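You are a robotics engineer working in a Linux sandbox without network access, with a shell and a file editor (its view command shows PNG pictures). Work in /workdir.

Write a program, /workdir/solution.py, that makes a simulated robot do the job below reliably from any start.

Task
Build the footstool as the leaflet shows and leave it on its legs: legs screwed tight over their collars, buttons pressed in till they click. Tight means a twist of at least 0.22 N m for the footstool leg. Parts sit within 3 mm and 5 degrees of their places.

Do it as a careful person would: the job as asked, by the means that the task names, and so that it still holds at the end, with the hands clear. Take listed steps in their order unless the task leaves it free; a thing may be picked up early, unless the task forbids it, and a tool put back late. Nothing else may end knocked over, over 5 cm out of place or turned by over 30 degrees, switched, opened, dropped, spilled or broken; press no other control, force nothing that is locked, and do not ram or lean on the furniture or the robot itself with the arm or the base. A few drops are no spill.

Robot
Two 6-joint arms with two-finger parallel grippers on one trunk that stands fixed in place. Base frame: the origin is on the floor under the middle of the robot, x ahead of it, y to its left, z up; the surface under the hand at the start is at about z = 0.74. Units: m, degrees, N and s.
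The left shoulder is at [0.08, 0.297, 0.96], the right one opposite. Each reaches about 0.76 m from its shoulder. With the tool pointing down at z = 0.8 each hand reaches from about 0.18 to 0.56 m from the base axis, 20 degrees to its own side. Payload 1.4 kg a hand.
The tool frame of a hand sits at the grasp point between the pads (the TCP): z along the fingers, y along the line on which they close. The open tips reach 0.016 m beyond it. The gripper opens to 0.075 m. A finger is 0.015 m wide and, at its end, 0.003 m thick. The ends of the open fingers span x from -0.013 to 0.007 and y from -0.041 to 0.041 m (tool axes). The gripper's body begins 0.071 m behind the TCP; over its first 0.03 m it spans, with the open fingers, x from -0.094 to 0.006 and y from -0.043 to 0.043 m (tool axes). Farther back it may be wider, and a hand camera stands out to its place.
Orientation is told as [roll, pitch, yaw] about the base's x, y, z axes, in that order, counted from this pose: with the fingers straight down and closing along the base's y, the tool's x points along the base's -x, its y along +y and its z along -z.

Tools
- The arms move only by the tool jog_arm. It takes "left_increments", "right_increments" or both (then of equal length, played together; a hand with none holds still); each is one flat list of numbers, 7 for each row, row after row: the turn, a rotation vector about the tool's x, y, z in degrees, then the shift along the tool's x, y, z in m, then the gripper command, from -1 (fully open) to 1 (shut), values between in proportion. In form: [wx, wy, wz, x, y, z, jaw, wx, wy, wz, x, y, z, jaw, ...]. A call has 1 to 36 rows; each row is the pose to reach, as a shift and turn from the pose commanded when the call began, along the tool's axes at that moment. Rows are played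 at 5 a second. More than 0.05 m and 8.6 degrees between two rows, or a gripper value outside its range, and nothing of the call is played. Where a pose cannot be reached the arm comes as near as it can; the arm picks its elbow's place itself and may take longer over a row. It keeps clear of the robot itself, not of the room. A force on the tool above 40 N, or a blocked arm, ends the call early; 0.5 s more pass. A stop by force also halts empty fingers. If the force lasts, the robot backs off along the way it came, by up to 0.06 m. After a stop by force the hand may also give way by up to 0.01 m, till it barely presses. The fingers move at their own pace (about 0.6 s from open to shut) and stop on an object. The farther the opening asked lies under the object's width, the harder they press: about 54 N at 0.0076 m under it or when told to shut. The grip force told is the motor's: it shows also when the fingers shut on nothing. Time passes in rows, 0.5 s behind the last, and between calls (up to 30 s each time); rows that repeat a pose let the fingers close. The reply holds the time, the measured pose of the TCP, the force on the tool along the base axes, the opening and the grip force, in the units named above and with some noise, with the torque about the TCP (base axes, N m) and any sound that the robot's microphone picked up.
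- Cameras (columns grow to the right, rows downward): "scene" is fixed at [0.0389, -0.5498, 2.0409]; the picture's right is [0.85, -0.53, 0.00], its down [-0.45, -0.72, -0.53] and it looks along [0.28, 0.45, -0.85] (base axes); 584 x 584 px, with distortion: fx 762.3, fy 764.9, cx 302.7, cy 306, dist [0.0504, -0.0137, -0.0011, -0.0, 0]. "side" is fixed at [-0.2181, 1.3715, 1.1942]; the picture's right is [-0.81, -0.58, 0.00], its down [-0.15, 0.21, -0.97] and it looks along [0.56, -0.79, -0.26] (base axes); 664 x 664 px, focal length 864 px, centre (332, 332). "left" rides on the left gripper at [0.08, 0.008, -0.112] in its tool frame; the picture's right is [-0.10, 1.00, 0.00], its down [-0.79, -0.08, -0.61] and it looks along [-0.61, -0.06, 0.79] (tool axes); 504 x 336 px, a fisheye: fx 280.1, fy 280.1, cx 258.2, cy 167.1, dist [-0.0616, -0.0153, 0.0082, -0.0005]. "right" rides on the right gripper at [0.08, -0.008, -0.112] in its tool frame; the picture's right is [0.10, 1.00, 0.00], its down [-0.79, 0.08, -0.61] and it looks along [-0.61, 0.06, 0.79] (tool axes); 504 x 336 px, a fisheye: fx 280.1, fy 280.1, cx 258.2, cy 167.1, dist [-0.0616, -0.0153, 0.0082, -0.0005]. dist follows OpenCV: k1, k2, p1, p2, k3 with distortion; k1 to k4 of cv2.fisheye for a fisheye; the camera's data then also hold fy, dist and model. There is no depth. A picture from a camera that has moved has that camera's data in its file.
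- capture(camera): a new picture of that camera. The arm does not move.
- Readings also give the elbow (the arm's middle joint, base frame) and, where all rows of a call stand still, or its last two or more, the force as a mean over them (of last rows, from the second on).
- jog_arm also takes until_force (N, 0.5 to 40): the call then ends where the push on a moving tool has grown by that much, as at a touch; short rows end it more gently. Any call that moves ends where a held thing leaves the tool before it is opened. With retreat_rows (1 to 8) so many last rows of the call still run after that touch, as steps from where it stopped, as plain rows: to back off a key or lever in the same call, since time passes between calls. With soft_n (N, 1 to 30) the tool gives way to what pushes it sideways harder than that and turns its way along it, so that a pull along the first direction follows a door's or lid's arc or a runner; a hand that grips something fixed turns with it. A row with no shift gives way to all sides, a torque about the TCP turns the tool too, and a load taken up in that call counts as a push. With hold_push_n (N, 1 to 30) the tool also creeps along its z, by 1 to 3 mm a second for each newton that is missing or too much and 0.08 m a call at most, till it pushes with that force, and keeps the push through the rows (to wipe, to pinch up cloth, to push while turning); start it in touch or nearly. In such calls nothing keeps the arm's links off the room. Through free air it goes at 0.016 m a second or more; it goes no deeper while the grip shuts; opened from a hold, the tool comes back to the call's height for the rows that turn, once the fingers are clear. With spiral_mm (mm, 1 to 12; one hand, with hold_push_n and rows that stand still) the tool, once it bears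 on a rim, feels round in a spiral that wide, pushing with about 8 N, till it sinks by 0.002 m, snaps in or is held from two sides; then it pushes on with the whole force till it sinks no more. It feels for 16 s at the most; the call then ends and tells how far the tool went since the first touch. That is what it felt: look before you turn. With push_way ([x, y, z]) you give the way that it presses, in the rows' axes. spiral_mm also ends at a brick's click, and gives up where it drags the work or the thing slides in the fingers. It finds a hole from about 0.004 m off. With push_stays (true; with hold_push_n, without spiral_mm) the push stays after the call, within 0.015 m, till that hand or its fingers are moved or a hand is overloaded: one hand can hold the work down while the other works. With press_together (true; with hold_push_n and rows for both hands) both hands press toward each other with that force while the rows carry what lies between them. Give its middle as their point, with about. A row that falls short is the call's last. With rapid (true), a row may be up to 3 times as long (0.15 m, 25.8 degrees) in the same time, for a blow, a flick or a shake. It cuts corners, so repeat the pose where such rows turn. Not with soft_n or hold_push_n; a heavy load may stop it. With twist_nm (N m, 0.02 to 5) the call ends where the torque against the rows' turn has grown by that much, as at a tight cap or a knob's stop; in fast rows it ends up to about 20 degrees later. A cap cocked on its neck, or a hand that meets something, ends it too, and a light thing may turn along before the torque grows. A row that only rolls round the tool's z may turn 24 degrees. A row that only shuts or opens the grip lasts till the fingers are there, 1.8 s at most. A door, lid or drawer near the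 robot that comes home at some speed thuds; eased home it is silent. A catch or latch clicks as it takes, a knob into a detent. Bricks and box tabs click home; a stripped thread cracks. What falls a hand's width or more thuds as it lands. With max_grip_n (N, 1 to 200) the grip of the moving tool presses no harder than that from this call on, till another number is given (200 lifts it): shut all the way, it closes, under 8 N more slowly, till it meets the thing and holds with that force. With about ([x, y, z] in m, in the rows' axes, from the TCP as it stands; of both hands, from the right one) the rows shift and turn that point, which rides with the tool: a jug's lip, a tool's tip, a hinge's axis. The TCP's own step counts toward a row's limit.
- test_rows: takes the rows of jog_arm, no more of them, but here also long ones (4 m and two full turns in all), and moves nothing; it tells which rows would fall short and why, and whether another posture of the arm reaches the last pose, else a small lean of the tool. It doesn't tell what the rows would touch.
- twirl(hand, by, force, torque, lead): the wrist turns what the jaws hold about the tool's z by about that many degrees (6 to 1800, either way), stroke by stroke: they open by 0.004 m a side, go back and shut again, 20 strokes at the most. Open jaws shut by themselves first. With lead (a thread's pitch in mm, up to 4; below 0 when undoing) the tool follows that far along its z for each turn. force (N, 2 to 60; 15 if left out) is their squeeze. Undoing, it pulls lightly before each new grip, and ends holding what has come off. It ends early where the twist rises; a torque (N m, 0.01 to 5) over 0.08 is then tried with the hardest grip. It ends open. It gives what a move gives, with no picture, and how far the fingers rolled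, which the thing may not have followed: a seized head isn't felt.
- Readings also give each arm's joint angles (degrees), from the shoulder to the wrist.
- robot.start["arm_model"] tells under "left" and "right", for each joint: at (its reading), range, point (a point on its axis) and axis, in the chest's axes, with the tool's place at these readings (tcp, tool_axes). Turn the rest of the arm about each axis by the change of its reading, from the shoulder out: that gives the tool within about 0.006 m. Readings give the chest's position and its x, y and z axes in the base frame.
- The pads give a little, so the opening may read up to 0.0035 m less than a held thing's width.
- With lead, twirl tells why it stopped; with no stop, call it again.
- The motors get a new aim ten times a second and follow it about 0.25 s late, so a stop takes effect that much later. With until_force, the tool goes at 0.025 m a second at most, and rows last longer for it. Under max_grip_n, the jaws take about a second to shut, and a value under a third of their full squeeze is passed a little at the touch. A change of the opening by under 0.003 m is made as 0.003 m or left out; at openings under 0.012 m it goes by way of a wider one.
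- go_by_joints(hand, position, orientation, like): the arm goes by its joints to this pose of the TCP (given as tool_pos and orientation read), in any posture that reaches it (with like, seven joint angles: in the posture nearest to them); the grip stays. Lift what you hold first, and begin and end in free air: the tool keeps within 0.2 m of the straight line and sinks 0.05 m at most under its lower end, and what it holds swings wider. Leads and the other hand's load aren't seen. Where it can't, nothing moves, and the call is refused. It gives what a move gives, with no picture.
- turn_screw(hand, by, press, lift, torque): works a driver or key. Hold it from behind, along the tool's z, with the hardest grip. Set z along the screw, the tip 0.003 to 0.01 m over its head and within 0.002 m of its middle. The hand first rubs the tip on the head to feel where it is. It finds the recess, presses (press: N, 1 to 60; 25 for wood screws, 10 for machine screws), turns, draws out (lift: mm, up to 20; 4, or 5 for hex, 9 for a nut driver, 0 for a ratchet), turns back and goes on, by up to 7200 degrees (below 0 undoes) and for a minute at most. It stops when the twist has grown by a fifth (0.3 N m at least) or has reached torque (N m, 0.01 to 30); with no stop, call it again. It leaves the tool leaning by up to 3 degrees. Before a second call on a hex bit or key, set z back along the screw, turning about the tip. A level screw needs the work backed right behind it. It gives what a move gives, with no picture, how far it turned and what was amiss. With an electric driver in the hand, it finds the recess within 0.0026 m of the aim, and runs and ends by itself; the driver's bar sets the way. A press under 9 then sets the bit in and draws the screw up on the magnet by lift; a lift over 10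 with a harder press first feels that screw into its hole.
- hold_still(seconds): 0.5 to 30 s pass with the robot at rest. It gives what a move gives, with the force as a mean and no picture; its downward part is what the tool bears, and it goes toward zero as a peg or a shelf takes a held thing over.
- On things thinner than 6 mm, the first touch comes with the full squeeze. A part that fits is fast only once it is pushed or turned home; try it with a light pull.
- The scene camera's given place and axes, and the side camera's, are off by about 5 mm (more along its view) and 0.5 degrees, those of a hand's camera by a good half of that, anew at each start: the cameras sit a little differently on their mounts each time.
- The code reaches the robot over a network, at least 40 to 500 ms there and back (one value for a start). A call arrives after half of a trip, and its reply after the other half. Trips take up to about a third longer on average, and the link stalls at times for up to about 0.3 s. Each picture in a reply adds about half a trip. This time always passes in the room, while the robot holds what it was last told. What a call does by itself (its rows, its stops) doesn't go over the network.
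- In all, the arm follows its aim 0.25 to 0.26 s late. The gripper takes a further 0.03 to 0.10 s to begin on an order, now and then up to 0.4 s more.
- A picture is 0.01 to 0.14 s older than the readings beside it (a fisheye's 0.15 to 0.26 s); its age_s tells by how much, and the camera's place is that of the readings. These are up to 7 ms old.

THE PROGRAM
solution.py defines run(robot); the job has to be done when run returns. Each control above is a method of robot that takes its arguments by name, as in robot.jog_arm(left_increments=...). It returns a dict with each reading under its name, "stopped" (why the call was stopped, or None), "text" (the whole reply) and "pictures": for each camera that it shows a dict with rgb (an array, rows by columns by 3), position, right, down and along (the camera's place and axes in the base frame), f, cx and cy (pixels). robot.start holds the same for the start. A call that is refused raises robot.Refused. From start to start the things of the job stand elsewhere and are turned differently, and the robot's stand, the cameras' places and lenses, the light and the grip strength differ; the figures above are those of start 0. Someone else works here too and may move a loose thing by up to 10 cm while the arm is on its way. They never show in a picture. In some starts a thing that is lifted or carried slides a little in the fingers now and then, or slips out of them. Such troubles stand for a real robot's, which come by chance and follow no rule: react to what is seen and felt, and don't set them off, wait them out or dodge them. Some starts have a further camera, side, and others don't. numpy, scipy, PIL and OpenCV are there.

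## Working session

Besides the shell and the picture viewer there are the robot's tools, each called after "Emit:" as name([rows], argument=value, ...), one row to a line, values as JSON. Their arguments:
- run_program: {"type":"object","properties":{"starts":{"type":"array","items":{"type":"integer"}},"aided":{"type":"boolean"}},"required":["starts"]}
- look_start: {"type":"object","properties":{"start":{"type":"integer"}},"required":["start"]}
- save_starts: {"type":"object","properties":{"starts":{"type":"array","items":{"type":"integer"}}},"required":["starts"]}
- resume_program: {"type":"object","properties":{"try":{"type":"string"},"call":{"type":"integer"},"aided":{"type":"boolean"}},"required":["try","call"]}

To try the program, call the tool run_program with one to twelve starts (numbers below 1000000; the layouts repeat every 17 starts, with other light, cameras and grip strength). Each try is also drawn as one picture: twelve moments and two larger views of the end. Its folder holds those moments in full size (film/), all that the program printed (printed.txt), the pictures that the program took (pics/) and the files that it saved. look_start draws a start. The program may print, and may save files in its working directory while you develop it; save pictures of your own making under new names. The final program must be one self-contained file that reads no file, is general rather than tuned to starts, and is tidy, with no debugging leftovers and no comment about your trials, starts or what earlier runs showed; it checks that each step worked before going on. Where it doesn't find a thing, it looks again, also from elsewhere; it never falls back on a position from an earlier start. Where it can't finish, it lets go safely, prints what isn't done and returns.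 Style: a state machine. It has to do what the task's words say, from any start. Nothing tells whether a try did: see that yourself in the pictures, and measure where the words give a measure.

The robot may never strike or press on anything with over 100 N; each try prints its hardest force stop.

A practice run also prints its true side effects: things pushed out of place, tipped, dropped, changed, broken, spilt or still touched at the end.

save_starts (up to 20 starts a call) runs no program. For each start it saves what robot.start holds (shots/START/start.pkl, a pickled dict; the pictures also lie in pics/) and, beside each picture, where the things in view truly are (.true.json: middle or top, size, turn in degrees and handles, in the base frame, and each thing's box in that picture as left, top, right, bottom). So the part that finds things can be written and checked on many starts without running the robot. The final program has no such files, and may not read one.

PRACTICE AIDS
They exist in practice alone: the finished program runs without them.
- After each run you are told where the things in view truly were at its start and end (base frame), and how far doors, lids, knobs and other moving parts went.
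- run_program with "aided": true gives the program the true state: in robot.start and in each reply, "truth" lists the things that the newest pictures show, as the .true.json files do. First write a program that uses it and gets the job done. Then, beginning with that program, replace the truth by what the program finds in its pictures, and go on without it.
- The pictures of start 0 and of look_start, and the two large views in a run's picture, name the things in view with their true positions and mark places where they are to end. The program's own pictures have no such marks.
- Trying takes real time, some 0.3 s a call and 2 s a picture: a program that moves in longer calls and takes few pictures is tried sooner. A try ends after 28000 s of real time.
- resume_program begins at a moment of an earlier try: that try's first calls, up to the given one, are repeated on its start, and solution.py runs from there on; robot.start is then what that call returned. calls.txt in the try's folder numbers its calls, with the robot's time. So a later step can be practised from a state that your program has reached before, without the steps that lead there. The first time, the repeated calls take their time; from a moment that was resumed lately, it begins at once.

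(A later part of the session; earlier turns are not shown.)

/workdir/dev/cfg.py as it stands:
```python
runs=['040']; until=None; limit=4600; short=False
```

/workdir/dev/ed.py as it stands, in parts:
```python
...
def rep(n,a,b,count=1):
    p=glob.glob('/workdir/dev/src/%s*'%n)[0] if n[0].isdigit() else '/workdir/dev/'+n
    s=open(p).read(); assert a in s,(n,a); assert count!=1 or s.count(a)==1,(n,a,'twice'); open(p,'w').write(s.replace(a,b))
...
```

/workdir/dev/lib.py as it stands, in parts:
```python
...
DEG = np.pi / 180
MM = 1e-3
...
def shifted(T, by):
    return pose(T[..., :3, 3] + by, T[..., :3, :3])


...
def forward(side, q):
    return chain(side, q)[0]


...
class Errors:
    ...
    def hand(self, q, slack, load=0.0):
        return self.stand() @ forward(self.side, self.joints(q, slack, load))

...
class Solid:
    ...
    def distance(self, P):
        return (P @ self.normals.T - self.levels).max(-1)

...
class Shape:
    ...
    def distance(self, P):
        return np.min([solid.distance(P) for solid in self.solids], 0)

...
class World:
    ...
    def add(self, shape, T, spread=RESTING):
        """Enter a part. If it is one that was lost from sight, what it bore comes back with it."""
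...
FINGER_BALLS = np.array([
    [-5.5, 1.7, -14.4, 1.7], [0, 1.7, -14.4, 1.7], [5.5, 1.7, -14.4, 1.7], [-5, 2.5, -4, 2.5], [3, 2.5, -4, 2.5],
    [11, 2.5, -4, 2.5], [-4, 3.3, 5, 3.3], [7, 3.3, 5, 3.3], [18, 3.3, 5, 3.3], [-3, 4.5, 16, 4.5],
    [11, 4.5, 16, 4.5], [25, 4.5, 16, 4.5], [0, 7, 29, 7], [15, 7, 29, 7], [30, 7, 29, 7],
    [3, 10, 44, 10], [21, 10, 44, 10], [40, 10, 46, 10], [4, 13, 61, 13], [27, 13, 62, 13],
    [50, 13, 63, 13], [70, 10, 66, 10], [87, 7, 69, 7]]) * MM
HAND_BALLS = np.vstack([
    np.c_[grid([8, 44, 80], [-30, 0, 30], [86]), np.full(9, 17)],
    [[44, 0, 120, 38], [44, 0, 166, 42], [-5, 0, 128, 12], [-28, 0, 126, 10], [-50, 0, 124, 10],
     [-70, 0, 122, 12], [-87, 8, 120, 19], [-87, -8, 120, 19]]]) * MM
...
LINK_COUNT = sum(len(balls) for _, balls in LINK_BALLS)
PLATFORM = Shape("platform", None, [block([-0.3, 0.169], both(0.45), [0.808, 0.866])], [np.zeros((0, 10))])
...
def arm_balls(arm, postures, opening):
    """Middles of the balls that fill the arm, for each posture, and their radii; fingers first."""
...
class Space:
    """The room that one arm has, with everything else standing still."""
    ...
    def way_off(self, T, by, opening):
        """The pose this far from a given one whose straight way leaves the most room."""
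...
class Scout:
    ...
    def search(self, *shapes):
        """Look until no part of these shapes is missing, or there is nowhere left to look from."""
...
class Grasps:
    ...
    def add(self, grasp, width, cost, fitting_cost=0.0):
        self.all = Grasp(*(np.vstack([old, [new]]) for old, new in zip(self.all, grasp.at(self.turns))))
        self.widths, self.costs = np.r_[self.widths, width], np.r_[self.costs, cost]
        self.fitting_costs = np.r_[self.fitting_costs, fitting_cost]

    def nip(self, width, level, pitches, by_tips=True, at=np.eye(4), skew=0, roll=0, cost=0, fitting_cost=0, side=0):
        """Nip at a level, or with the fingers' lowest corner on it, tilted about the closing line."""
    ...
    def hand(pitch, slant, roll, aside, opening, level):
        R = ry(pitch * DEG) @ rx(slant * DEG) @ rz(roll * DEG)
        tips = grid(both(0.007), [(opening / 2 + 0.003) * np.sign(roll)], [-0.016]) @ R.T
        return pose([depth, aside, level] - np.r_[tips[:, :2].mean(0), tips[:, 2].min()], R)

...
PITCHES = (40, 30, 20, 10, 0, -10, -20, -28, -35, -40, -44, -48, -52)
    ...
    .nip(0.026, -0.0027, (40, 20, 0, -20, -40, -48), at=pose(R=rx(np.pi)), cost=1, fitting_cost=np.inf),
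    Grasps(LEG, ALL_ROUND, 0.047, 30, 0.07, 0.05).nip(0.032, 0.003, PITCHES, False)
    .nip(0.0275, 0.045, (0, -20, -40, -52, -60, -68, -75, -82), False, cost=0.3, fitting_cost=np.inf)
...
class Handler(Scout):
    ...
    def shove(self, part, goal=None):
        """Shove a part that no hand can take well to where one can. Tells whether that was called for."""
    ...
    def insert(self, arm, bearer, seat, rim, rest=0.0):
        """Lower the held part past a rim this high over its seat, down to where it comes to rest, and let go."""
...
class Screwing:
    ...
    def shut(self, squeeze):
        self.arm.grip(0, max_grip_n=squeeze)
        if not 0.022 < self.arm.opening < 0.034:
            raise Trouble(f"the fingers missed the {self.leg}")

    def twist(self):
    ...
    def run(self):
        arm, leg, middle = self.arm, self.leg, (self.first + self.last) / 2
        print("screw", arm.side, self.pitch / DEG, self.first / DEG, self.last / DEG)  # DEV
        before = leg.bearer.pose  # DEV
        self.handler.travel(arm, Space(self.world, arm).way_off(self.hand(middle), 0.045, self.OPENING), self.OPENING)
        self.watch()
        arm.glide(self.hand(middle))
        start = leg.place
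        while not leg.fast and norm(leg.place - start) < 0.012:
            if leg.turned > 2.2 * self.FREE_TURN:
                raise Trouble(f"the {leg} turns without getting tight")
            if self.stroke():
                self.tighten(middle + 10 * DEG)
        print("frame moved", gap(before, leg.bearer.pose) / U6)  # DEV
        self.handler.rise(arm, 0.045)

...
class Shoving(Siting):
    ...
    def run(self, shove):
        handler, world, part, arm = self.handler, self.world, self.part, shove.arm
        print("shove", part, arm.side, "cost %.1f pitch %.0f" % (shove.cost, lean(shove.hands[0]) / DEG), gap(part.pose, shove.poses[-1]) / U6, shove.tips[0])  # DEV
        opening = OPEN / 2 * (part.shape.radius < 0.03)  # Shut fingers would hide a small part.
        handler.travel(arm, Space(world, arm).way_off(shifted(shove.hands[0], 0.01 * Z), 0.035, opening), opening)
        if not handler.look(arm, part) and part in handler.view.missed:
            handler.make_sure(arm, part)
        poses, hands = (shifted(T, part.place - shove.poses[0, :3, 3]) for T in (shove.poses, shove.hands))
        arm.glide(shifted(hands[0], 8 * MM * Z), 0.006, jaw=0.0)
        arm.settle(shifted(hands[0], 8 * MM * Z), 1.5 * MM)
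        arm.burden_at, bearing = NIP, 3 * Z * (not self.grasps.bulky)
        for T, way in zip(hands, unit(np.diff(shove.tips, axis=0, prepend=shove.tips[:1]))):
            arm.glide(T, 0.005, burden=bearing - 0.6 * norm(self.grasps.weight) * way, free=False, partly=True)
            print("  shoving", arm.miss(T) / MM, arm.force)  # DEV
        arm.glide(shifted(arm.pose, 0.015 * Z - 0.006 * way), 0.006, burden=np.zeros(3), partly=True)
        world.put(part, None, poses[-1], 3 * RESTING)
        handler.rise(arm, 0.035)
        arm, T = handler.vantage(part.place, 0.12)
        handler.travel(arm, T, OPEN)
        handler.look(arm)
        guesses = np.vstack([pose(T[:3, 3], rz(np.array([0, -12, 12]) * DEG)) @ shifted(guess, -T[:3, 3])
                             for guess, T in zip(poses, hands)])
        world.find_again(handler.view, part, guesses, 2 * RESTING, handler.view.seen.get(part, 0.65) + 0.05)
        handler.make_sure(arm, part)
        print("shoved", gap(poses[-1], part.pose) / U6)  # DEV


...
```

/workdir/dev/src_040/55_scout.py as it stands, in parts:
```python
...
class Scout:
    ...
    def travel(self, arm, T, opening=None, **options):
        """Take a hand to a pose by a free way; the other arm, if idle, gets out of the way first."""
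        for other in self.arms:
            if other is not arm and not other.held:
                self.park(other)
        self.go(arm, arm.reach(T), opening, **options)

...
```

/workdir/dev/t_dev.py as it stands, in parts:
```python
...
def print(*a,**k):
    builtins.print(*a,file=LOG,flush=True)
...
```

```bash
cd /workdir/dev; python - <<'E'
from ed import *
rep('65',"Space(self.world, arm).way_off(self.hand(middle), 0.045, self.OPENING), self.OPENING)","above, self.OPENING)")
rep('65',"        self.handler.travel(arm, above","        above = Space(self.world, arm, alone=True).way_off(self.hand(middle), 0.045, self.OPENING)\n        self.handler.travel(arm, above")
rep('65',"""< 0.034:
            raise Trouble""","""< 0.034:
            self.leg.misses += 1
            raise Trouble""")
rep('72',"        handler.travel(arm, Space(world, arm).way_off(shifted(shove.hands[0], 0.01 * Z), 0.035, opening), opening)","        above = Space(world, arm, alone=True).way_off(shifted(shove.hands[0], 0.01 * Z), 0.035, opening)\n        handler.travel(arm, above, opening)")
rep('60',"30, 0.07, 0.05).nip(0.032, 0.003, PITCHES, False)","30, 0.07, 0.05).nip(0.032, 0.003, PITCHES[3:], False)\n    .nip(0.032, 0.003, [20], False, fitting_cost=3).nip(0.032, 0.003, PITCHES[:2], False, fitting_cost=np.inf)")
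E
grep -n "way_off" src/*.py | cut -c1-170; sed -n 1,100p src/55_scout.py; sed -n 128,175p src/55_scout.py; n=$(grep -n "out of reach" ../runs/040_start96/log.txt | head -1 | cut -d: -f1); sed -n "$((n-5)),\$p" ../runs/040_start96/log.txt | cut -c1-420 | head -40
```

```text
src/50_plan.py:109:    def way_off(self, T, by, opening):
src/50_plan.py:117:        return self.way_off(T, by / 2, opening) if by > 0.015 else T
src/55_scout.py:109:        arm.glide(Space(self.world, arm).way_off(arm.pose, by, arm.opening))
src/65_screw.py:71:        above = Space(self.world, arm, alone=True).way_off(self.hand(middle), 0.045, self.OPENING)
src/72_shove.py:113:        above = Space(world, arm, alone=True).way_off(shifted(shove.hands[0], 0.01 * Z), 0.035, opening)


# ---------------------------------------------------------------- looking around

# Hand poses from which the whole table is seen: x, y, z, roll, pitch, yaw.
LOOKOUTS = {
    "right": [(0.32, -0.12, 0.97, 0, 0, 15), (0.42, -0.02, 0.95, -10, -5, 80), (0.5, -0.16, 0.96, 8, -25, 15),
              (0.42, -0.1, 0.96, 14, 5, -65), (0.4, -0.33, 0.97, 6, -3, -90), (0.25, -0.35, 0.98, 5, 8, 0),
              (0.42, -0.45, 0.96, -12, 5, 75), (0.49, -0.27, 0.95, -22, 0, 90)],
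    "left": [(0.32, 0.08, 0.97, 0, 0, -25), (0.4, 0, 0.95, 8, 0, -85), (0.49, 0.1, 0.96, -8, -25, -35),
             (0.41, 0.36, 0.98, 12, 8, -95), (0.25, 0.33, 0.98, -5, 8, -5), (0.43, 0.16, 0.96, -14, 5, 70),
             (0.4, 0.46, 0.98, -8, -5, 85), (0.28, 0.58, 0.98, 12, 0, 10)]}
ALL_ROUND = rz(np.arange(0, 360, 15) * DEG)
NUDGED = np.r_[MM, MM, 0, 0, 0, 0.5 * DEG]
SETTLED = np.r_[1.5 * MM, 1.5 * MM, 0.5 * MM, 0.2 * DEG, 0.2 * DEG, 0.7 * DEG]
SLID = np.r_[[MM] * 3, [2 * DEG] * 3]


def lookouts(arm):
    return [pose(row[:3], Rotation.from_euler("xyz", row[3:], degrees=True).as_matrix())
            for row in LOOKOUTS[arm.side]]


def stiff(arm, T, *burden):
    """A cost for hand poses near the joints' limits or near where the arm was stopped; infinite out of reach."""
    postures = arm.reach(T)
    room = arm.room(postures, *burden)
    stopped = sum(1.5 * ramp(norm((postures - q)[..., :5]), 30 * DEG, 10 * DEG) for q in arm.stops)
    return np.where(room > 1.6 * DEG, np.exp(-np.abs(room) / (10 * DEG)) + 6 * ramp(room, 6 * DEG, 0) + stopped, np.inf)


def huddled(arm, T, opening):
    """A cost for hand poses that the robot, going by its readings, takes to be too near its own body."""
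    middles, radii = arm_balls(arm, np.nan_to_num(arm.reach(T)) - arm.errors.values[Errors.ZERO], opening)
    room = room_around(middles, radii, [(PLATFORM, arm.errors.stand())])
    return 2 * ramp(room, 0.028, 0.018) + 8 * ramp(room, 0.018, 0.004)


class Scout:
    """Moves the hands about and keeps the world up to date with what their cameras show."""

    def __init__(self, robot):
        self.arms = [Arm(robot, side) for side in LOOKOUTS]
        self.world = World(self.arms)
        self.dice = np.random.default_rng(0)
        self.last_known, self.homes, self.shoved = [], {}, Counter()
        self.troubles, self.setbacks = (Trouble, ValueError, robot.Refused), 0

    def survey(self):
        """Look over the table from well above it; learn the arms' errors and find the parts."""
        world, views = self.world, []
        self.arms[1].swing(PARKED[self.arms[1].side], jaw=OPEN)
        for arm in self.arms:
            own = []
            for T in lookouts(arm):
                arm.swing(inverse(arm.side, T), jaw=OPEN)
                own.append(arm.look())
            arm.swing(PARKED[arm.side])
            find_mount(arm, own)
            world.enter(arm.errors)
            views += own
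        calibrate(world.belief, views)
        search = Search(world, views)
        search.find_table()
        for shapes in ((FRAME, RACK), (FRAME, RACK, PAD, SLAT, LEG)):
            search.find(*shapes, least=0.62)
            for view in views:
                world.observe(view)
        search.find_fixtures()
        search.find_all()

    def look(self, arm, *wanted):
        """Take a picture. Tells whether it shows the wanted parts, if need be a little off their places."""
        world = self.world
        self.view = arm.look()
        before = keep_view(self, arm)  # DEV
        for holder in self.arms:
            if holder.held:
                world.doubt(holder.held, 0.25 * SLID)
        world.observe(self.view)
        for part in wanted:
            if part in self.view.missed:
                world.doubt(part, 5 * (NUDGED if part.bearer is None else SLID))
                world.match(self.view, part)
        for part in [part for part in self.view.missed if part.bearer is None and part.shape.radius > 0.1]:
            if world.find_again(self.view, part, [part.pose], RESTING * [3, 3, 1, 1, 1, 2], 0.85):
                print("  found again", part)  # DEV
        log_view(self, arm, before)  # DEV
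        return self.view.seen.keys() >= set(wanted)

    def park(self, arm):
        if norm(arm.posture - PARKED[arm.side]) > 12 * DEG:
            self.go(arm, PARKED[arm.side])

    def go(self, arm, posture, opening=None, **options):
        if arm.room(posture) <= 1.5 * DEG:
            raise Trouble(f"the {arm.side} arm cannot reach its goal")
        route = Space(self.world, arm).route(arm.posture, posture, max(arm.opening, opening or 0))
        arm.swing(*route, jaw=opening, pace=arm.pace(), **options)

        return arm, T

    def is_there(self, arm, part):
        """Look at a part. A button does not stand out on the pad; it is there unless its hole shows."""
        return self.look(arm, part) or part in self.world.fitted(BUTTON) and part not in self.view.missed

    def make_sure(self, arm, part):
        if not self.is_there(arm, part):
            self.lose(part)
            raise Trouble(f"the {part} is not where it should be")

    def inspect(self, part, distance):
        arm, T = self.vantage(part.place, distance)
        self.travel(arm, T, OPEN)
        self.make_sure(arm, part)

    def lose(self, part):
        print("lost sight of the", part)
        self.last_known.append(part.place * [1, 1, 0] + TABLE * Z)
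        self.world.lose(part)

    def search_poses(self):
        """Where to look from: round the places where things were lost, then over the whole table."""
        for point in self.last_known[::-1]:
            earlier = []
            for _ in range(3):
                arm, T = self.vantage(point, 0.22, earlier)
                earlier.append(T)
                yield arm, T
        for arm in self.arms:
            for T in lookouts(arm):
                T = moved(T, self.dice.normal(0, 1, 6) * [0.02, 0.03, 0, 0.05, 0.05, 0.1])
                if Space(self.world, arm, alone=True).room(arm.reach(T[None]), OPEN)[0] > 0.03:
                    yield arm, T

    def search(self, *shapes):
        """Look until no part of these shapes is missing, or there is nowhere left to look from."""
        views = []
        for arm, T in self.search_poses():
            self.travel(arm, T, OPEN)
            self.look(arm)
            views.append(self.view)
            self.world.find_seated(self.view)
            if len(views) > 1:
                Search(self.world, views[-5:], LIES + ODD_LIES).find_all(max(0.68, 0.9 - 0.04 * len(views)))
            if not any(map(self.world.missing, shapes)):
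                break
        self.last_known = []
  press 10 [0.23 0.73 0.16] [ 0.7  1.2 14.2] 
 see 1275 l [ 0.    0.01 -0.  ] 
released [ 0.11 -0.72 -0.1   0.01  0.02  0.05] 
=== buttons call 1276 t 2622 cpu 114
fetch button at [0.172, -0.144, 0.757] right cost 18.4 pitch 40 False
STOP ['time: 2631.3', "right hand out of reach, approached as far as the arm can: row 15 (row 15: the arm would meet the robot's body; short by 0.012 m and 2.0 degrees)", "right joints allow a turn about the tool's z of: [0.0, 0.0]", 'stops so far: 1'] [ 30.58  38.22  28.01 -32.59  17.52 -27.91] [ 33.1   40.43  28.52 -33.63  18.63 -29.14] [0.8 0.4 2.5]
buttons: the right arm was stopped: out of reach
=== buttons call 1279 t 2633 cpu 115
fetch button at [0.174, -0.071, 0.757] left cost 21.0 pitch 30 False
 see 1288 l [ 0.44 -0.79 -0.23] 
  nudge [  0.72  -1.98 -14.52]
  nudge [ -0.28   0.12 -13.47]
grasp miss [-0.04  0.14 -1.09]
 see 1293 l [-0.34  0.06  0.12] 
  nudge [ 0.34  0.11 -1.11]
fine miss [ 0.34  0.11 -1.11]
grip 0.0248 21.7
grip 0.0245 52.3
lifted [ 1.94 -3.25 33.84 -0.41 -0.24  0.01] [-0.3 -0.5 -1.7] 0.0245 0.0245
 see 1298 l [-0.06  0.23  0.28] but:1.00/1
seen [ 1.18 -2.85 34.18 -0.32  0.11 -0.02]
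 see 1301 l [-0.42  0.33 -0.45] 
 see 1304 l [0.15 0.07 0.05] 
in hand [  2.41   0.12 -13.69] lean 0.1 [ 0.73 -0.33 15.15] 
  nudge [-0.72  0.35 -0.65]
  nudge [ 0.34 -0.07 -0.26]
  feel [-0.79  0.33  2.07] [-0.3  0.2  2.5] 
lowered [-1.53 -1.07  5.94 -0.5   0.62  0.15] [1.6 2.5 6.8] 
HEARD snap
  press 10 [-0.48 -0.5   6.11] [ 0.4 -0.3 10.8] 
 see 1314 l [0.45 0.11 0.12] 
released [-0.09 -0.01 -0.01 -0.    0.    0.  ] 
=== buttons call 1315 t 2700 cpu 116
shove button at [0.172, -0.144, 0.757] left cost 3.9 pitch 60 [28.28 28.28  0.    0.    0.    0.  ] [ 0.15 -0.16  0.75]
 see 1318 l [-1.45  0.36  0.68] 
STOP ['time: 2713.2', "left hand out of reach, approached as far as the arm can: row 4 (row 4: the arm would meet the robot's body; short by 0.004 m and 0.0 degrees)", "left joints allow a turn about the tool's z of: [110.0, -130.0]", 'stops so far: 1'] [-56.54  78.99 -46.02 -22.41 -61.2   -9.62] [-58.65  73.66 -35.43 -32.57 -61.79  -5.56] [ 2.4 -0.7 -1.8]
buttons: the left arm was stopped: out of reach
=== buttons call 1320 t 2715 cpu 119
fetch button at [0.172, -0.144, 0.757] right cost 24.2 pitch 40 [ 0.44 -0.1   0.75]
STOP ['time: 2735.6', "right hand out of reach, approached as far as the arm can: row 15 (row 15: the arm would meet the robot's body; short by 0.016 m and 3.0 degrees)", "right joints allow a turn about the tool's z of: [0.0, 0.0]", 'stops so far: 1'] [ 29.92  37.21  28.62 -32.96  16.93 -27.9 ] [ 33.35  40.24  28.66 -33.69  18.41 -29.22] [-0.5  0.4  1.4]
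```

```bash
cd /workdir/dev; n=$(grep -n "=== buttons call 1320" ../runs/040_start96/log.txt | head -1 | cut -d: -f1); sed -n "$n,\$p" ../runs/040_start96/log.txt | sed 's/out of reach, approached as far as the arm can//; s/joints allow.*stops so far//' | cut -c1-260 | head -40; grep -n "button" ../runs/040_start96/log.txt | head -12 | cut -c1-200; ls ../runs | grep -E "start(11|28|45|62|79|96)$"; grep -h "fetch button at \[0.1[5-8]" ../runs/0{26,34,35,40}*/log.txt | sort | uniq -c | sort -k9 -n | tail -30; grep -n "class Siting" -A60 src/70_turn.py | head -90
```

```text
=== buttons call 1320 t 2715 cpu 119
fetch button at [0.172, -0.144, 0.757] right cost 24.2 pitch 40 [ 0.44 -0.1   0.75]
STOP ['time: 2735.6', "right hand : row 15 (row 15: the arm would meet the robot's body; short by 0.016 m and 3.0 degrees)", "right : 1'] [ 29.92  37.21  28.62 -32.96  16.93 -27.9 ] [ 33.35  40.24  28.66 -33.69  18.41 -29.22] [-0.5  0.4  1.4]
buttons: the right arm was stopped: out of reach
=== buttons call 1328 t 2737 cpu 120
fetch button at [0.172, -0.144, 0.757] right cost 28.4 pitch 40 [ 0.4  -0.1   0.75]
STOP ['time: 2745.7', "right hand : row 3 (row 3: the arm would meet the robot's body; short by 0.008 m and 0.0 degrees)", "right : 1'] [ 31.82  40.19  26.39 -31.01  17.13 -27.61] [ 33.3   38.1   28.52 -33.35  18.5  -29.11] [ 3.7  1.9 -1.5]
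buttons: the right arm was stopped: out of reach
=== buttons call 1334 t 2747 cpu 121
fetch button at [0.172, -0.144, 0.757] right cost 33.2 pitch 40 [ 0.4  -0.15  0.75]
STOP ['time: 2756.7', "right hand : row 3 (row 3: the arm would meet the robot's body; short by 0.008 m and 0.0 degrees)", "right : 1'] [ 31.91  40.71  25.42 -30.01  16.82 -27.41] [ 32.89  38.85  27.91 -32.6   17.8  -28.53] [ 2.2  0.9 -1.6]
buttons: the right arm was stopped: out of reach
=== buttons call 1342 t 2758 cpu 122
fetch button at [0.172, -0.144, 0.757] right cost 37.4 pitch 40 [ 0.44 -0.1   0.75]
STOP ['time: 2766.5', "right hand : row 3 (row 3: the arm would meet the robot's body; short by 0.008 m and 0.0 degrees)", "right : 1'] [ 31.91  40.6   25.8  -30.01  17.01 -27.43] [ 33.18  38.15  28.39 -33.    18.42 -28.95] [ 1.9  0.2 -1.9]
buttons: the right arm was stopped: out of reach
=== buttons call 1348 t 2768 cpu 123
fetch button at [0.172, -0.144, 0.757] right cost 40.6 pitch 40 [ 0.4  -0.1   0.75]
STOP ['time: 2777.5', "right hand : row 3 (row 3: the arm would meet the robot's body; short by 0.006 m and 0.0 degrees)", "right : 1'] [ 32.32  39.89  26.41 -31.39  17.51 -27.81] [ 33.41  37.94  28.32 -33.64  18.49 -29.01] [ 2.   1.3 -2.4]
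buttons: the right arm was stopped: out of reach
=== buttons call 1356 t 2779 cpu 124
fetch button at [0.172, -0.144, 0.757] right cost 44.1 pitch 40 [ 0.4  -0.1   0.75]
STOP ['time: 2787.5', "right hand : row 3 (row 3: the arm would meet the robot's body; short by 0.008 m and 0.0 degrees)", "right : 1'] [ 32.23  40.2   26.01 -31.    17.41 -27.78] [ 33.44  37.76  28.64 -33.67  18.58 -29.16] [ 3.4  0.8 -2.7]
buttons: the right arm was stopped: out of reach
=== buttons call 1362 t 2789 cpu 125
fetch button at [0.172, -0.144, 0.757] right cost 49.2 pitch 40 [ 0.4  -0.1   0.75]
STOP ['time: 2798.0', "right hand : row 3 (row 3: the arm would meet the robot's body; short by 0.009 m and 0.0 degrees)", "right : 1'] [ 32.16  40.38  25.66 -30.6   17.29 -27.78] [ 33.31  37.94  28.57 -33.61  18.63 -29.01] [ 2.8  1.4 -2.3]
buttons: the right arm was stopped: out of reach
=== buttons call 1369 t 2800 cpu 126
fetch button at [0.172, -0.144, 0.757] right cost 53.0 pitch 40 [ 0.4  -0.1   0.75]
STOP ['time: 2808.8', "right hand : row 3 (row 3: the arm would meet the robot's body; short by 0.007 m and 0.0 degrees)", "right : 1'] [ 32.37  40.42  25.69 -30.52  17.32 -27.91] [ 33.41  37.85  28.41 -33.35  18.49 -29.24] [ 3.6  0.4 -2.1]
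buttons: the right arm was stopped: out of reach
Not done: pressing the buttons in
3:  find button rack tilt 0 [ 269.34 -105.51  749.02] match 0.89
11:  find button tilt 0 [371.18 -62.71 758.01] match 0.96
12:  find button tilt 0 [174.72 -70.55 757.97] match 0.96
13:  find button tilt 0 [502.77 176.42 757.98] match 0.96
14:  find button tilt 0 [ 172.49 -143.36  757.96] match 0.95
15:  find button tilt 0 [ 449.41 -226.84  758.01] match 0.96
16:  find button tilt 0 [ 362.5  -162.33  757.99] match 0.93
17:  find button tilt 0 [ 361.44 -210.54  758.  ] match 0.96
18:  find button tilt 0 [ 446.48 -120.59  766.01] match 0.90
24:shift button at [0.503, 0.176, 0.758] left cost 3.9 pitch 0 [0.53 0.61 0.75] -135
45:shift button at [0.446, -0.121, 0.766] right cost 1.9 pitch 0 [ 0.5  -0.3   0.75] -135
571:=== buttons call 1012 t 2136 cpu 102
005_start11
026_start11
031_start28
034_start45
040_start96
      1 fetch button at [0.172, -0.144, 0.757] right cost 18.4 pitch 40 False
      1 fetch button at [0.172, -0.144, 0.757] right cost 24.2 pitch 40 [ 0.44 -0.1   0.75]
      1 fetch button at [0.172, -0.144, 0.757] right cost 28.4 pitch 40 [ 0.4  -0.1   0.75]
      1 fetch button at [0.172, -0.144, 0.757] right cost 33.2 pitch 40 [ 0.4  -0.15  0.75]
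      1 fetch button at [0.172, -0.144, 0.757] right cost 37.4 pitch 40 [ 0.44 -0.1   0.75]
      1 fetch button at [0.172, -0.144, 0.757] right cost 40.6 pitch 40 [ 0.4  -0.1   0.75]
      1 fetch button at [0.172, -0.144, 0.757] right cost 44.1 pitch 40 [ 0.4  -0.1   0.75]
      1 fetch button at [0.172, -0.144, 0.757] right cost 49.2 pitch 40 [ 0.4  -0.1   0.75]
      1 fetch button at [0.172, -0.144, 0.757] right cost 53.0 pitch 40 [ 0.4  -0.1   0.75]
      1 fetch button at [0.174, -0.071, 0.757] left cost 21.0 pitch 30 False
      1 fetch button at [0.175, -0.07, 0.757] left cost 2.6 pitch 20 False
      1 fetch button at [0.175, -0.07, 0.758] left cost 3.4 pitch 20 False
      1 fetch button at [0.176, -0.07, 0.758] left cost 2.5 pitch 20 False
      1 fetch button at [0.182, -0.127, 0.757] right cost 12.8 pitch 30 [ 0.4  -0.14  0.75]
      2 fetch button at [0.175, -0.07, 0.758] left cost 3.2 pitch 20 False
      4 fetch button at [0.175, -0.07, 0.758] left cost 3.3 pitch 20 False
19:class Siting:
20-    """Finds where to set the frame or the stool down next, and how to hold it on the way."""
21-
22-    def __init__(self, handler, part):
23-        self.handler, self.world, self.part = handler, handler.world, part
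24-        self.grasps = GRASPS[part.shape]
25-        self.start, self.shoving = handler.holds(part, part.pose), None
26-        self.top_only, self.edge_only, self.bottom_only = (
27-            dict.fromkeys(handler.arms, np.where(GRASPS[STOOL].all.back[:, :1] @ side > 0.5, 0, np.inf))
28-            for side in (Z, Y, -Z))
29-
30-    def stands(self, roll, start=None):
31-        """Free poses on the table with this roll, and a cost for how crowded and hard to reach each is."""
32-        cells, steps = CHART[::4, ::4], 4 * CELL * np.arange(-22, 23)
33-        taken = np.float64(self.world.table.distance(cells) > 0)
34-        for shape, T in self.world.bodies(self.part, *self.world.family(self.part)) + self.world.fixtures:
35-            under = prism(carry(T, shape.corners), 0, 2).distance(cells) < 6 * MM
36-            taken += under * max(1, 40 / (1 + under.sum()))
37-        poses, costs = [], []
38-        for R in rz(np.arange(0, 360 if roll % np.pi else 180, 7.5) * DEG) @ rx(roll):
39-            corners = self.part.shape.corners @ R.T
40-            apart = prism(corners, -1, 1).distance(grid(steps, steps, [0])).reshape(len(steps), -1)
41-            cost = cv2.filter2D(taken, -1, 100.0 * (apart < 0.012) + 0.01 * ramp(apart, 0.06, 0.015))[::2, ::2]
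42-            poses.append(pose(cells[::2, ::2][cost < 3] - corners[:, 2].min() * Z, R))
43-            costs.append(cost[cost < 3])
44-        poses, costs = np.vstack(poses), np.concatenate(costs)
45-        costs += self.reach_costs(poses, self.grasps, start or self.start, "put")
46-        return poses[np.isfinite(costs)], costs[np.isfinite(costs)]
47-
48-    def grasp_costs(self, arm, poses, grasps, rows, aim):
49-        """What each way to hold a part costs at each of these poses of one roll, by the joints' limits alone."""
50-        costs = np.full((len(rows), len(poses)), np.inf)
51-        for row, turn in np.ndindex(grasps.all.open.shape[:2]):
52-            grasp = grasps.all.pick((row, turn))
53-            if len(poses) and np.isfinite(rows[row]) and (poses[0] @ grasp.open)[2, 3] > poses[0, 2, 3] - 0.04:
54-                stages = ([poses @ (inv(poses[0]) @ T) for T in hands] for hands in grasps.stages(grasp, poses[0], aim))
55-                costs[row] = np.minimum(costs[row], grasps.strain(arm, grasp, aim, *stages))
56-        return costs + (rows + grasps.costs / 2)[:, None]
57-
58-    def reach_costs(self, poses, grasps, start, aim):
59-        """For each of these poses, what the best grasp costs there and at the start."""
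60-        return np.min([self.grasp_costs(arm, poses, grasps, costs.min(1), aim) for arm, costs in start.items()], (0, 1))
61-
62-    def choose(self, poses, costs, outlook, count):
63-        """Weigh so many unlike poses, the likeliest first. Gives the best move for which there is a way."""
64-        moves = []
65-        for _ in range(4 * count):
66-            if len(moves) < count and np.isfinite(costs).any():
67-                T = poses[costs.argmin()]
68-                move = self.handler.link(self.part, self.start, self.handler.holds(self.part, T, "put", self.start))
69-                if np.isfinite(move.cost):
70-                    move = move._replace(cost=move.cost + costs.min() / 2 + outlook(T), stop=T)
71-                moves += [move] * bool(np.isfinite(move.cost))
72-                costs[alike(poses, T)] = np.inf
73-        self.moves = moves  # DEV
74-        return next(filter(self.has_way, sorted(moves, key=lambda move: move.cost)[:8]), Move(np.inf))
75-
76-    def has_way(self, move):
77-        grasps, space = self.grasps, Space(self.world, move.arm, [self.part], alone=True)
78-        space.load = carry(inv(move.grasp.shut), self.part.shape.skin)
79-        space.burden = grasps.weight, carry(inv(move.grasp.shut), grasps.centre)
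```

```bash
cd /workdir/dev; cat > /tmp/s2.py <<'E'
import re,glob,sys,os
sys.path.insert(0,'/workdir/dev')
from lib import *
np.set_printoptions(precision=0,suppress=True,linewidth=200)
class A:
    class errors:
        stand=staticmethod(lambda:np.eye(4))
seen=set()
for f in sorted(glob.glob('/workdir/runs/*/log.txt')):
    for l in open(f):
        if l.startswith('STOP') and "robot's body" in l:
            A.side='left' if 'left hand out' in l else 'right'
            v=re.findall(r'\[([-\d\. ]+)\]',l); q=np.array(v[-3].split(),float); aim=np.array(v[-2].split(),float)
            key=(A.side,)+tuple(np.round(q/6))
            if key in seen: continue
            seen.add(key)
            m,r=arm_balls(A,q[None]*DEG,0.046); d=PLATFORM.distance(m[0])-r; i=d.argsort()[:3]
            print(f[14:26],A.side[0],q,re.search(r'short by (\S+)',l)[1],[(int(k),round(d[k]/MM)) for k in i],m[0][i[0]]/MM,'links',round(d[-LINK_COUNT+2:].min()/MM),d[-LINK_COUNT+2:].argmin()+2,'tcp',forward(A.side,q*DEG)[:3,3]/MM)
print(len(FINGER_BALLS)*2,len(HAND_BALLS))
for d in sorted(glob.glob('/workdir/runs/0[2-4]*')):
    o=sorted(glob.glob(d+'/o*.jpg'),key=os.path.getmtime)
E
python /tmp/s2.py; grep -n "real" t_dev.py | head; for r in ../runs/03[6-9]* ../runs/040_start{86,87,92,98}; do echo $r $(head -1 $r/calls.txt | cut -c1-20) $(tail -1 $r/calls.txt) $(grep -E "^===" $r/log.txt | sed -n '1p;$p' | cut -c1-60) $(tail -1 $r/log.txt | cut -c1-80); done; nproc
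```

```text
015_start9/l r [ 45.  21.  49. -85.  34.  76.] 0.004 [(22, 7), (54, 8), (21, 9)] [183. -42. 871.] links 102 9 tcp [234. -42. 768.]
015_start9/l l [-63.  38.   4. -42. -11. -67.] 0.021 [(43, 11), (44, 12), (45, 16)] [192. -53. 877.] links 107 10 tcp [240. -45. 803.]
015_start9/l l [-65.  42.  -2. -40.  -8. -53.] 0.003 [(44, 10), (43, 12), (45, 13)] [188. -98. 876.] links 103 10 tcp [240. -56. 800.]
020_start6/l r [ 13.   3.  58. -59.   1.   1.] 0.032 [(18, 25), (3, 27), (9, 27)] [ 207. -228.  862.] links 134 10 tcp [ 210. -263.  800.]
026_start9/l l [-57.  38.  15. -43.  -2.  -1.] 0.008 [(41, 11), (38, 14), (35, 16)] [193.  21. 840.] links 87 10 tcp [214.  51. 779.]
030_start18/ r [  72.   36.   60. -179.  -25.   -1.] 0.005 [(57, -10), (58, -8), (59, -8)] [171.  -9. 863.] links 17 9 tcp [258.  84. 854.]
030_start18/ r [  72.   33.   59. -173.  -27.   -1.] 0.033 [(57, -9), (58, -8), (59, -8)] [171.  -5. 868.] links 25 9 tcp [260.  86. 855.]
030_start21/ l [-67.  34.  17. -81. -13. -17.] 0.006 [(41, -3), (42, -2), (46, 1)] [179. -96. 852.] links 98 10 tcp [ 213. -124.  797.]
030_start21/ l [-72.  50. -19. -62. -11. -13.] 0.014 [(38, 0), (41, 5), (35, 6)] [ 179. -210.  868.] links 118 10 tcp [ 211. -230.  828.]
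030_start21/ l [ -64.   49.  -14.  -33.  -30. -100.] 0.003 [(43, 14), (44, 15), (40, 19)] [196. -89. 876.] links 111 10 tcp [ 220. -122.  798.]
030_start21/ l [-69.  60. -31. -51. -23. -44.] 0.013 [(43, 1), (40, 6), (42, 10)] [ 183. -222.  872.] links 107 10 tcp [ 219. -231.  792.]
030_start21/ l [-68.  37.   6. -65.  -9. -17.] 0.02 [(41, -4), (38, 2), (39, 3)] [ 178. -104.  870.] links 107 10 tcp [ 213. -124.  811.]
030_start21/ l [-66.  35.  13. -73. -19. -32.] 0.011 [(42, 2), (40, 4), (41, 6)] [ 184. -105.  873.] links 112 10 tcp [ 216. -121.  805.]
030_start21/ l [-64.  36.   8. -65. -25. -49.] 0.01 [(40, 4), (42, 10), (37, 10)] [ 183. -114.  870.] links 120 10 tcp [ 217. -121.  810.]
030_start21/ l [-64.  40.   2. -54. -29. -66.] 0.009 [(40, 6), (37, 11), (43, 12)] [ 185. -105.  867.] links 120 10 tcp [ 217. -119.  807.]
030_start21/ l [-67.  32.  14. -74. -14. -22.] 0.003 [(41, -3), (39, 0), (38, 1)] [178. -92. 872.] links 112 10 tcp [ 211. -122.  816.]
030_start22/ l [ -65.   49.   32. -166.   68.  -85.] 0.008 [(72, -1), (56, 17), (71, 35)] [195.  14. 899.] links -1 9 tcp [390.  -0. 886.]
030_start23/ l [-38.  14.  51. -72. -27. -68.] 0.005 [(43, 17), (44, 19), (40, 22)] [199. 111. 857.] links 115 10 tcp [232. 116. 776.]
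030_start23/ r [  68.   45.   39. -168.  -61.   83.] 0.011 [(72, 1), (56, 2), (55, 36)] [169. -31. 909.] links 1 9 tcp [367.  14. 890.]
031_start28/ l [-46.  31.  27. -41. -22. -34.] 0.005 [(26, 1), (29, 1), (27, 2)] [170. 104. 804.] links 113 10 tcp [195. 106. 796.]
031_start28/ l [-46.  31.  28. -42. -22. -34.] 0.006 [(29, 0), (30, 3), (32, 3)] [172. 104. 810.] links 112 10 tcp [194. 106. 793.]
031_start40/ r [  69.   47.   33. -162.  -63.   83.] 0.006 [(72, 0), (56, 1), (55, 37)] [172.  -7. 908.] links 0 9 tcp [368.  34. 887.]
031_start42/ l [ 71.  34.  44. -96. -67.  12.] 0.008 [(62, -18), (61, -18), (60, 4)] [170. 448. 855.] links 98 9 tcp [297. 512. 813.]
034_start47/ l [  3.  16.  45. -36.   6.  74.] 0.011 [(0, 9), (1, 11), (2, 12)] [180. 283. 811.] links 138 10 tcp [209. 281. 813.]
034_start47/ l [ -64.   46.   38. -169.   73.  -83.] 0.008 [(72, 0), (56, 18), (71, 41)] [190.  35. 904.] links 0 9 tcp [379.  39. 891.]
035_start81/ l [  1.  16.  45. -36.   6.  76.] 0.006 [(0, 9), (1, 10), (2, 12)] [180. 279. 809.] links 139 10 tcp [209. 277. 811.]
035_start81/ l [-26.  24.  32. -27.  -7.  77.] 0.011 [(0, 10), (1, 13), (3, 14)] [181. 168. 831.] links 152 10 tcp [208. 157. 832.]
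035_start81/ l [-28.  31.  30. -31. -23. -57.] 0.005 [(23, 8), (24, 9), (25, 10)] [179. 186. 808.] links 154 10 tcp [208. 187. 805.]
035_start81/ l [-19.  39.  27. -24. -19. -64.] 0.013 [(23, 9), (24, 10), (25, 12)] [180. 229. 804.] links 169 10 tcp [208. 231. 796.]
035_start81/ l [-12.  19.  46. -46. -17.  41.] 0.004 [(0, 9), (3, 9), (6, 12)] [177. 209. 801.] links 143 10 tcp [199. 193. 811.]
035_start81/ l [-27.  43.  20. -14.   2.  87.] 0.004 [(0, 5), (1, 7), (2, 10)] [175. 193. 816.] links 160 10 tcp [201. 184. 807.]
035_start81/ l [-52.  47.  -2. -27. -35. -27.] 0.003 [(23, -2), (24, -1), (25, 1)] [168.  -5. 813.] links 137 10 tcp [197.  -2. 809.]
037_start81/ l [-10.  40.  32. -21.   3. -90.] 0.003 [(25, 6), (24, 8), (23, 9)] [177. 327. 809.] links 150 10 tcp [204. 327. 799.]
040_start94/ l [-96.   3.  24. -82.  40. -17.] 0.022 [(63, 114), (62, 123), (23, 127)] [  58.  276. 1030.] links 244 2 tcp [ 134. -124. 1019.]
040_start96/ r [ 31.  38.  28. -33.  18. -28.] 0.012 [(26, 4), (29, 6), (3, 7)] [ 172. -174.  801.] links 150 10 tcp [ 179. -149.  800.]
040_start96/ l [-57.  79. -46. -22. -61. -10.] 0.004 [(29, 7), (26, 7), (27, 9)] [ 178. -151.  803.] links 82 2 tcp [ 187. -150.  778.]
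040_start96/ r [ 32.  40.  26. -31.  17. -28.] 0.008 [(29, 4), (6, 5), (26, 5)] [ 176. -173.  807.] links 149 10 tcp [ 176. -147.  799.]
46 17
90:    builtins.print('ended',CFG.get('last'),'t',job.arms[0].robot.t,'real %.0f cpu %.0f'%(time.time()-CFG['t0'],time.process_time()))
../runs/036_start81 1 1.1 s hold_still 201 344.3 s capture see 201 r [-0.88 0.16 0.08] rac:1.00/33 !sla:1.00/127
../runs/037_start81 1 1.1 s hold_still 255 464.0 s hold_still === clear_bench call 80 t 137 cpu 0 === collars call 255 t 464 cpu 41 === collars call 255 t 464 cpu 41
../runs/038_start81 1 1.1 s hold_still 85 153.2 s capture trouble the pad at [0.391, 0.491, 0.773] is not where it should be
../runs/039_start81 1 1.1 s hold_still 129 233.5 s capture shoved [-26.97 13.37 0.37 -0.5 0.4 8.87]
../runs/040_start86 1 1.1 s hold_still 1538 2433.4 s jog_arm === survey call 1 t 1 cpu 1 === buttons call 1537 t 2430 cpu 142 The footstool is built.
../runs/040_start87 1 1.1 s hold_still 1443 2508.7 s jog_arm === survey call 1 t 1 cpu 1 === buttons call 1442 t 2505 cpu 100 The footstool is built.
../runs/040_start92 1 1.1 s hold_still 1553 2582.8 s jog_arm === survey call 1 t 1 cpu 1 === buttons call 1551 t 2575 cpu 189 The footstool is built.
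../runs/040_start98 1 1.1 s hold_still 1362 2247.8 s jog_arm === survey call 1 t 1 cpu 1 === buttons call 1361 t 2244 cpu 131 The footstool is built.
2
```

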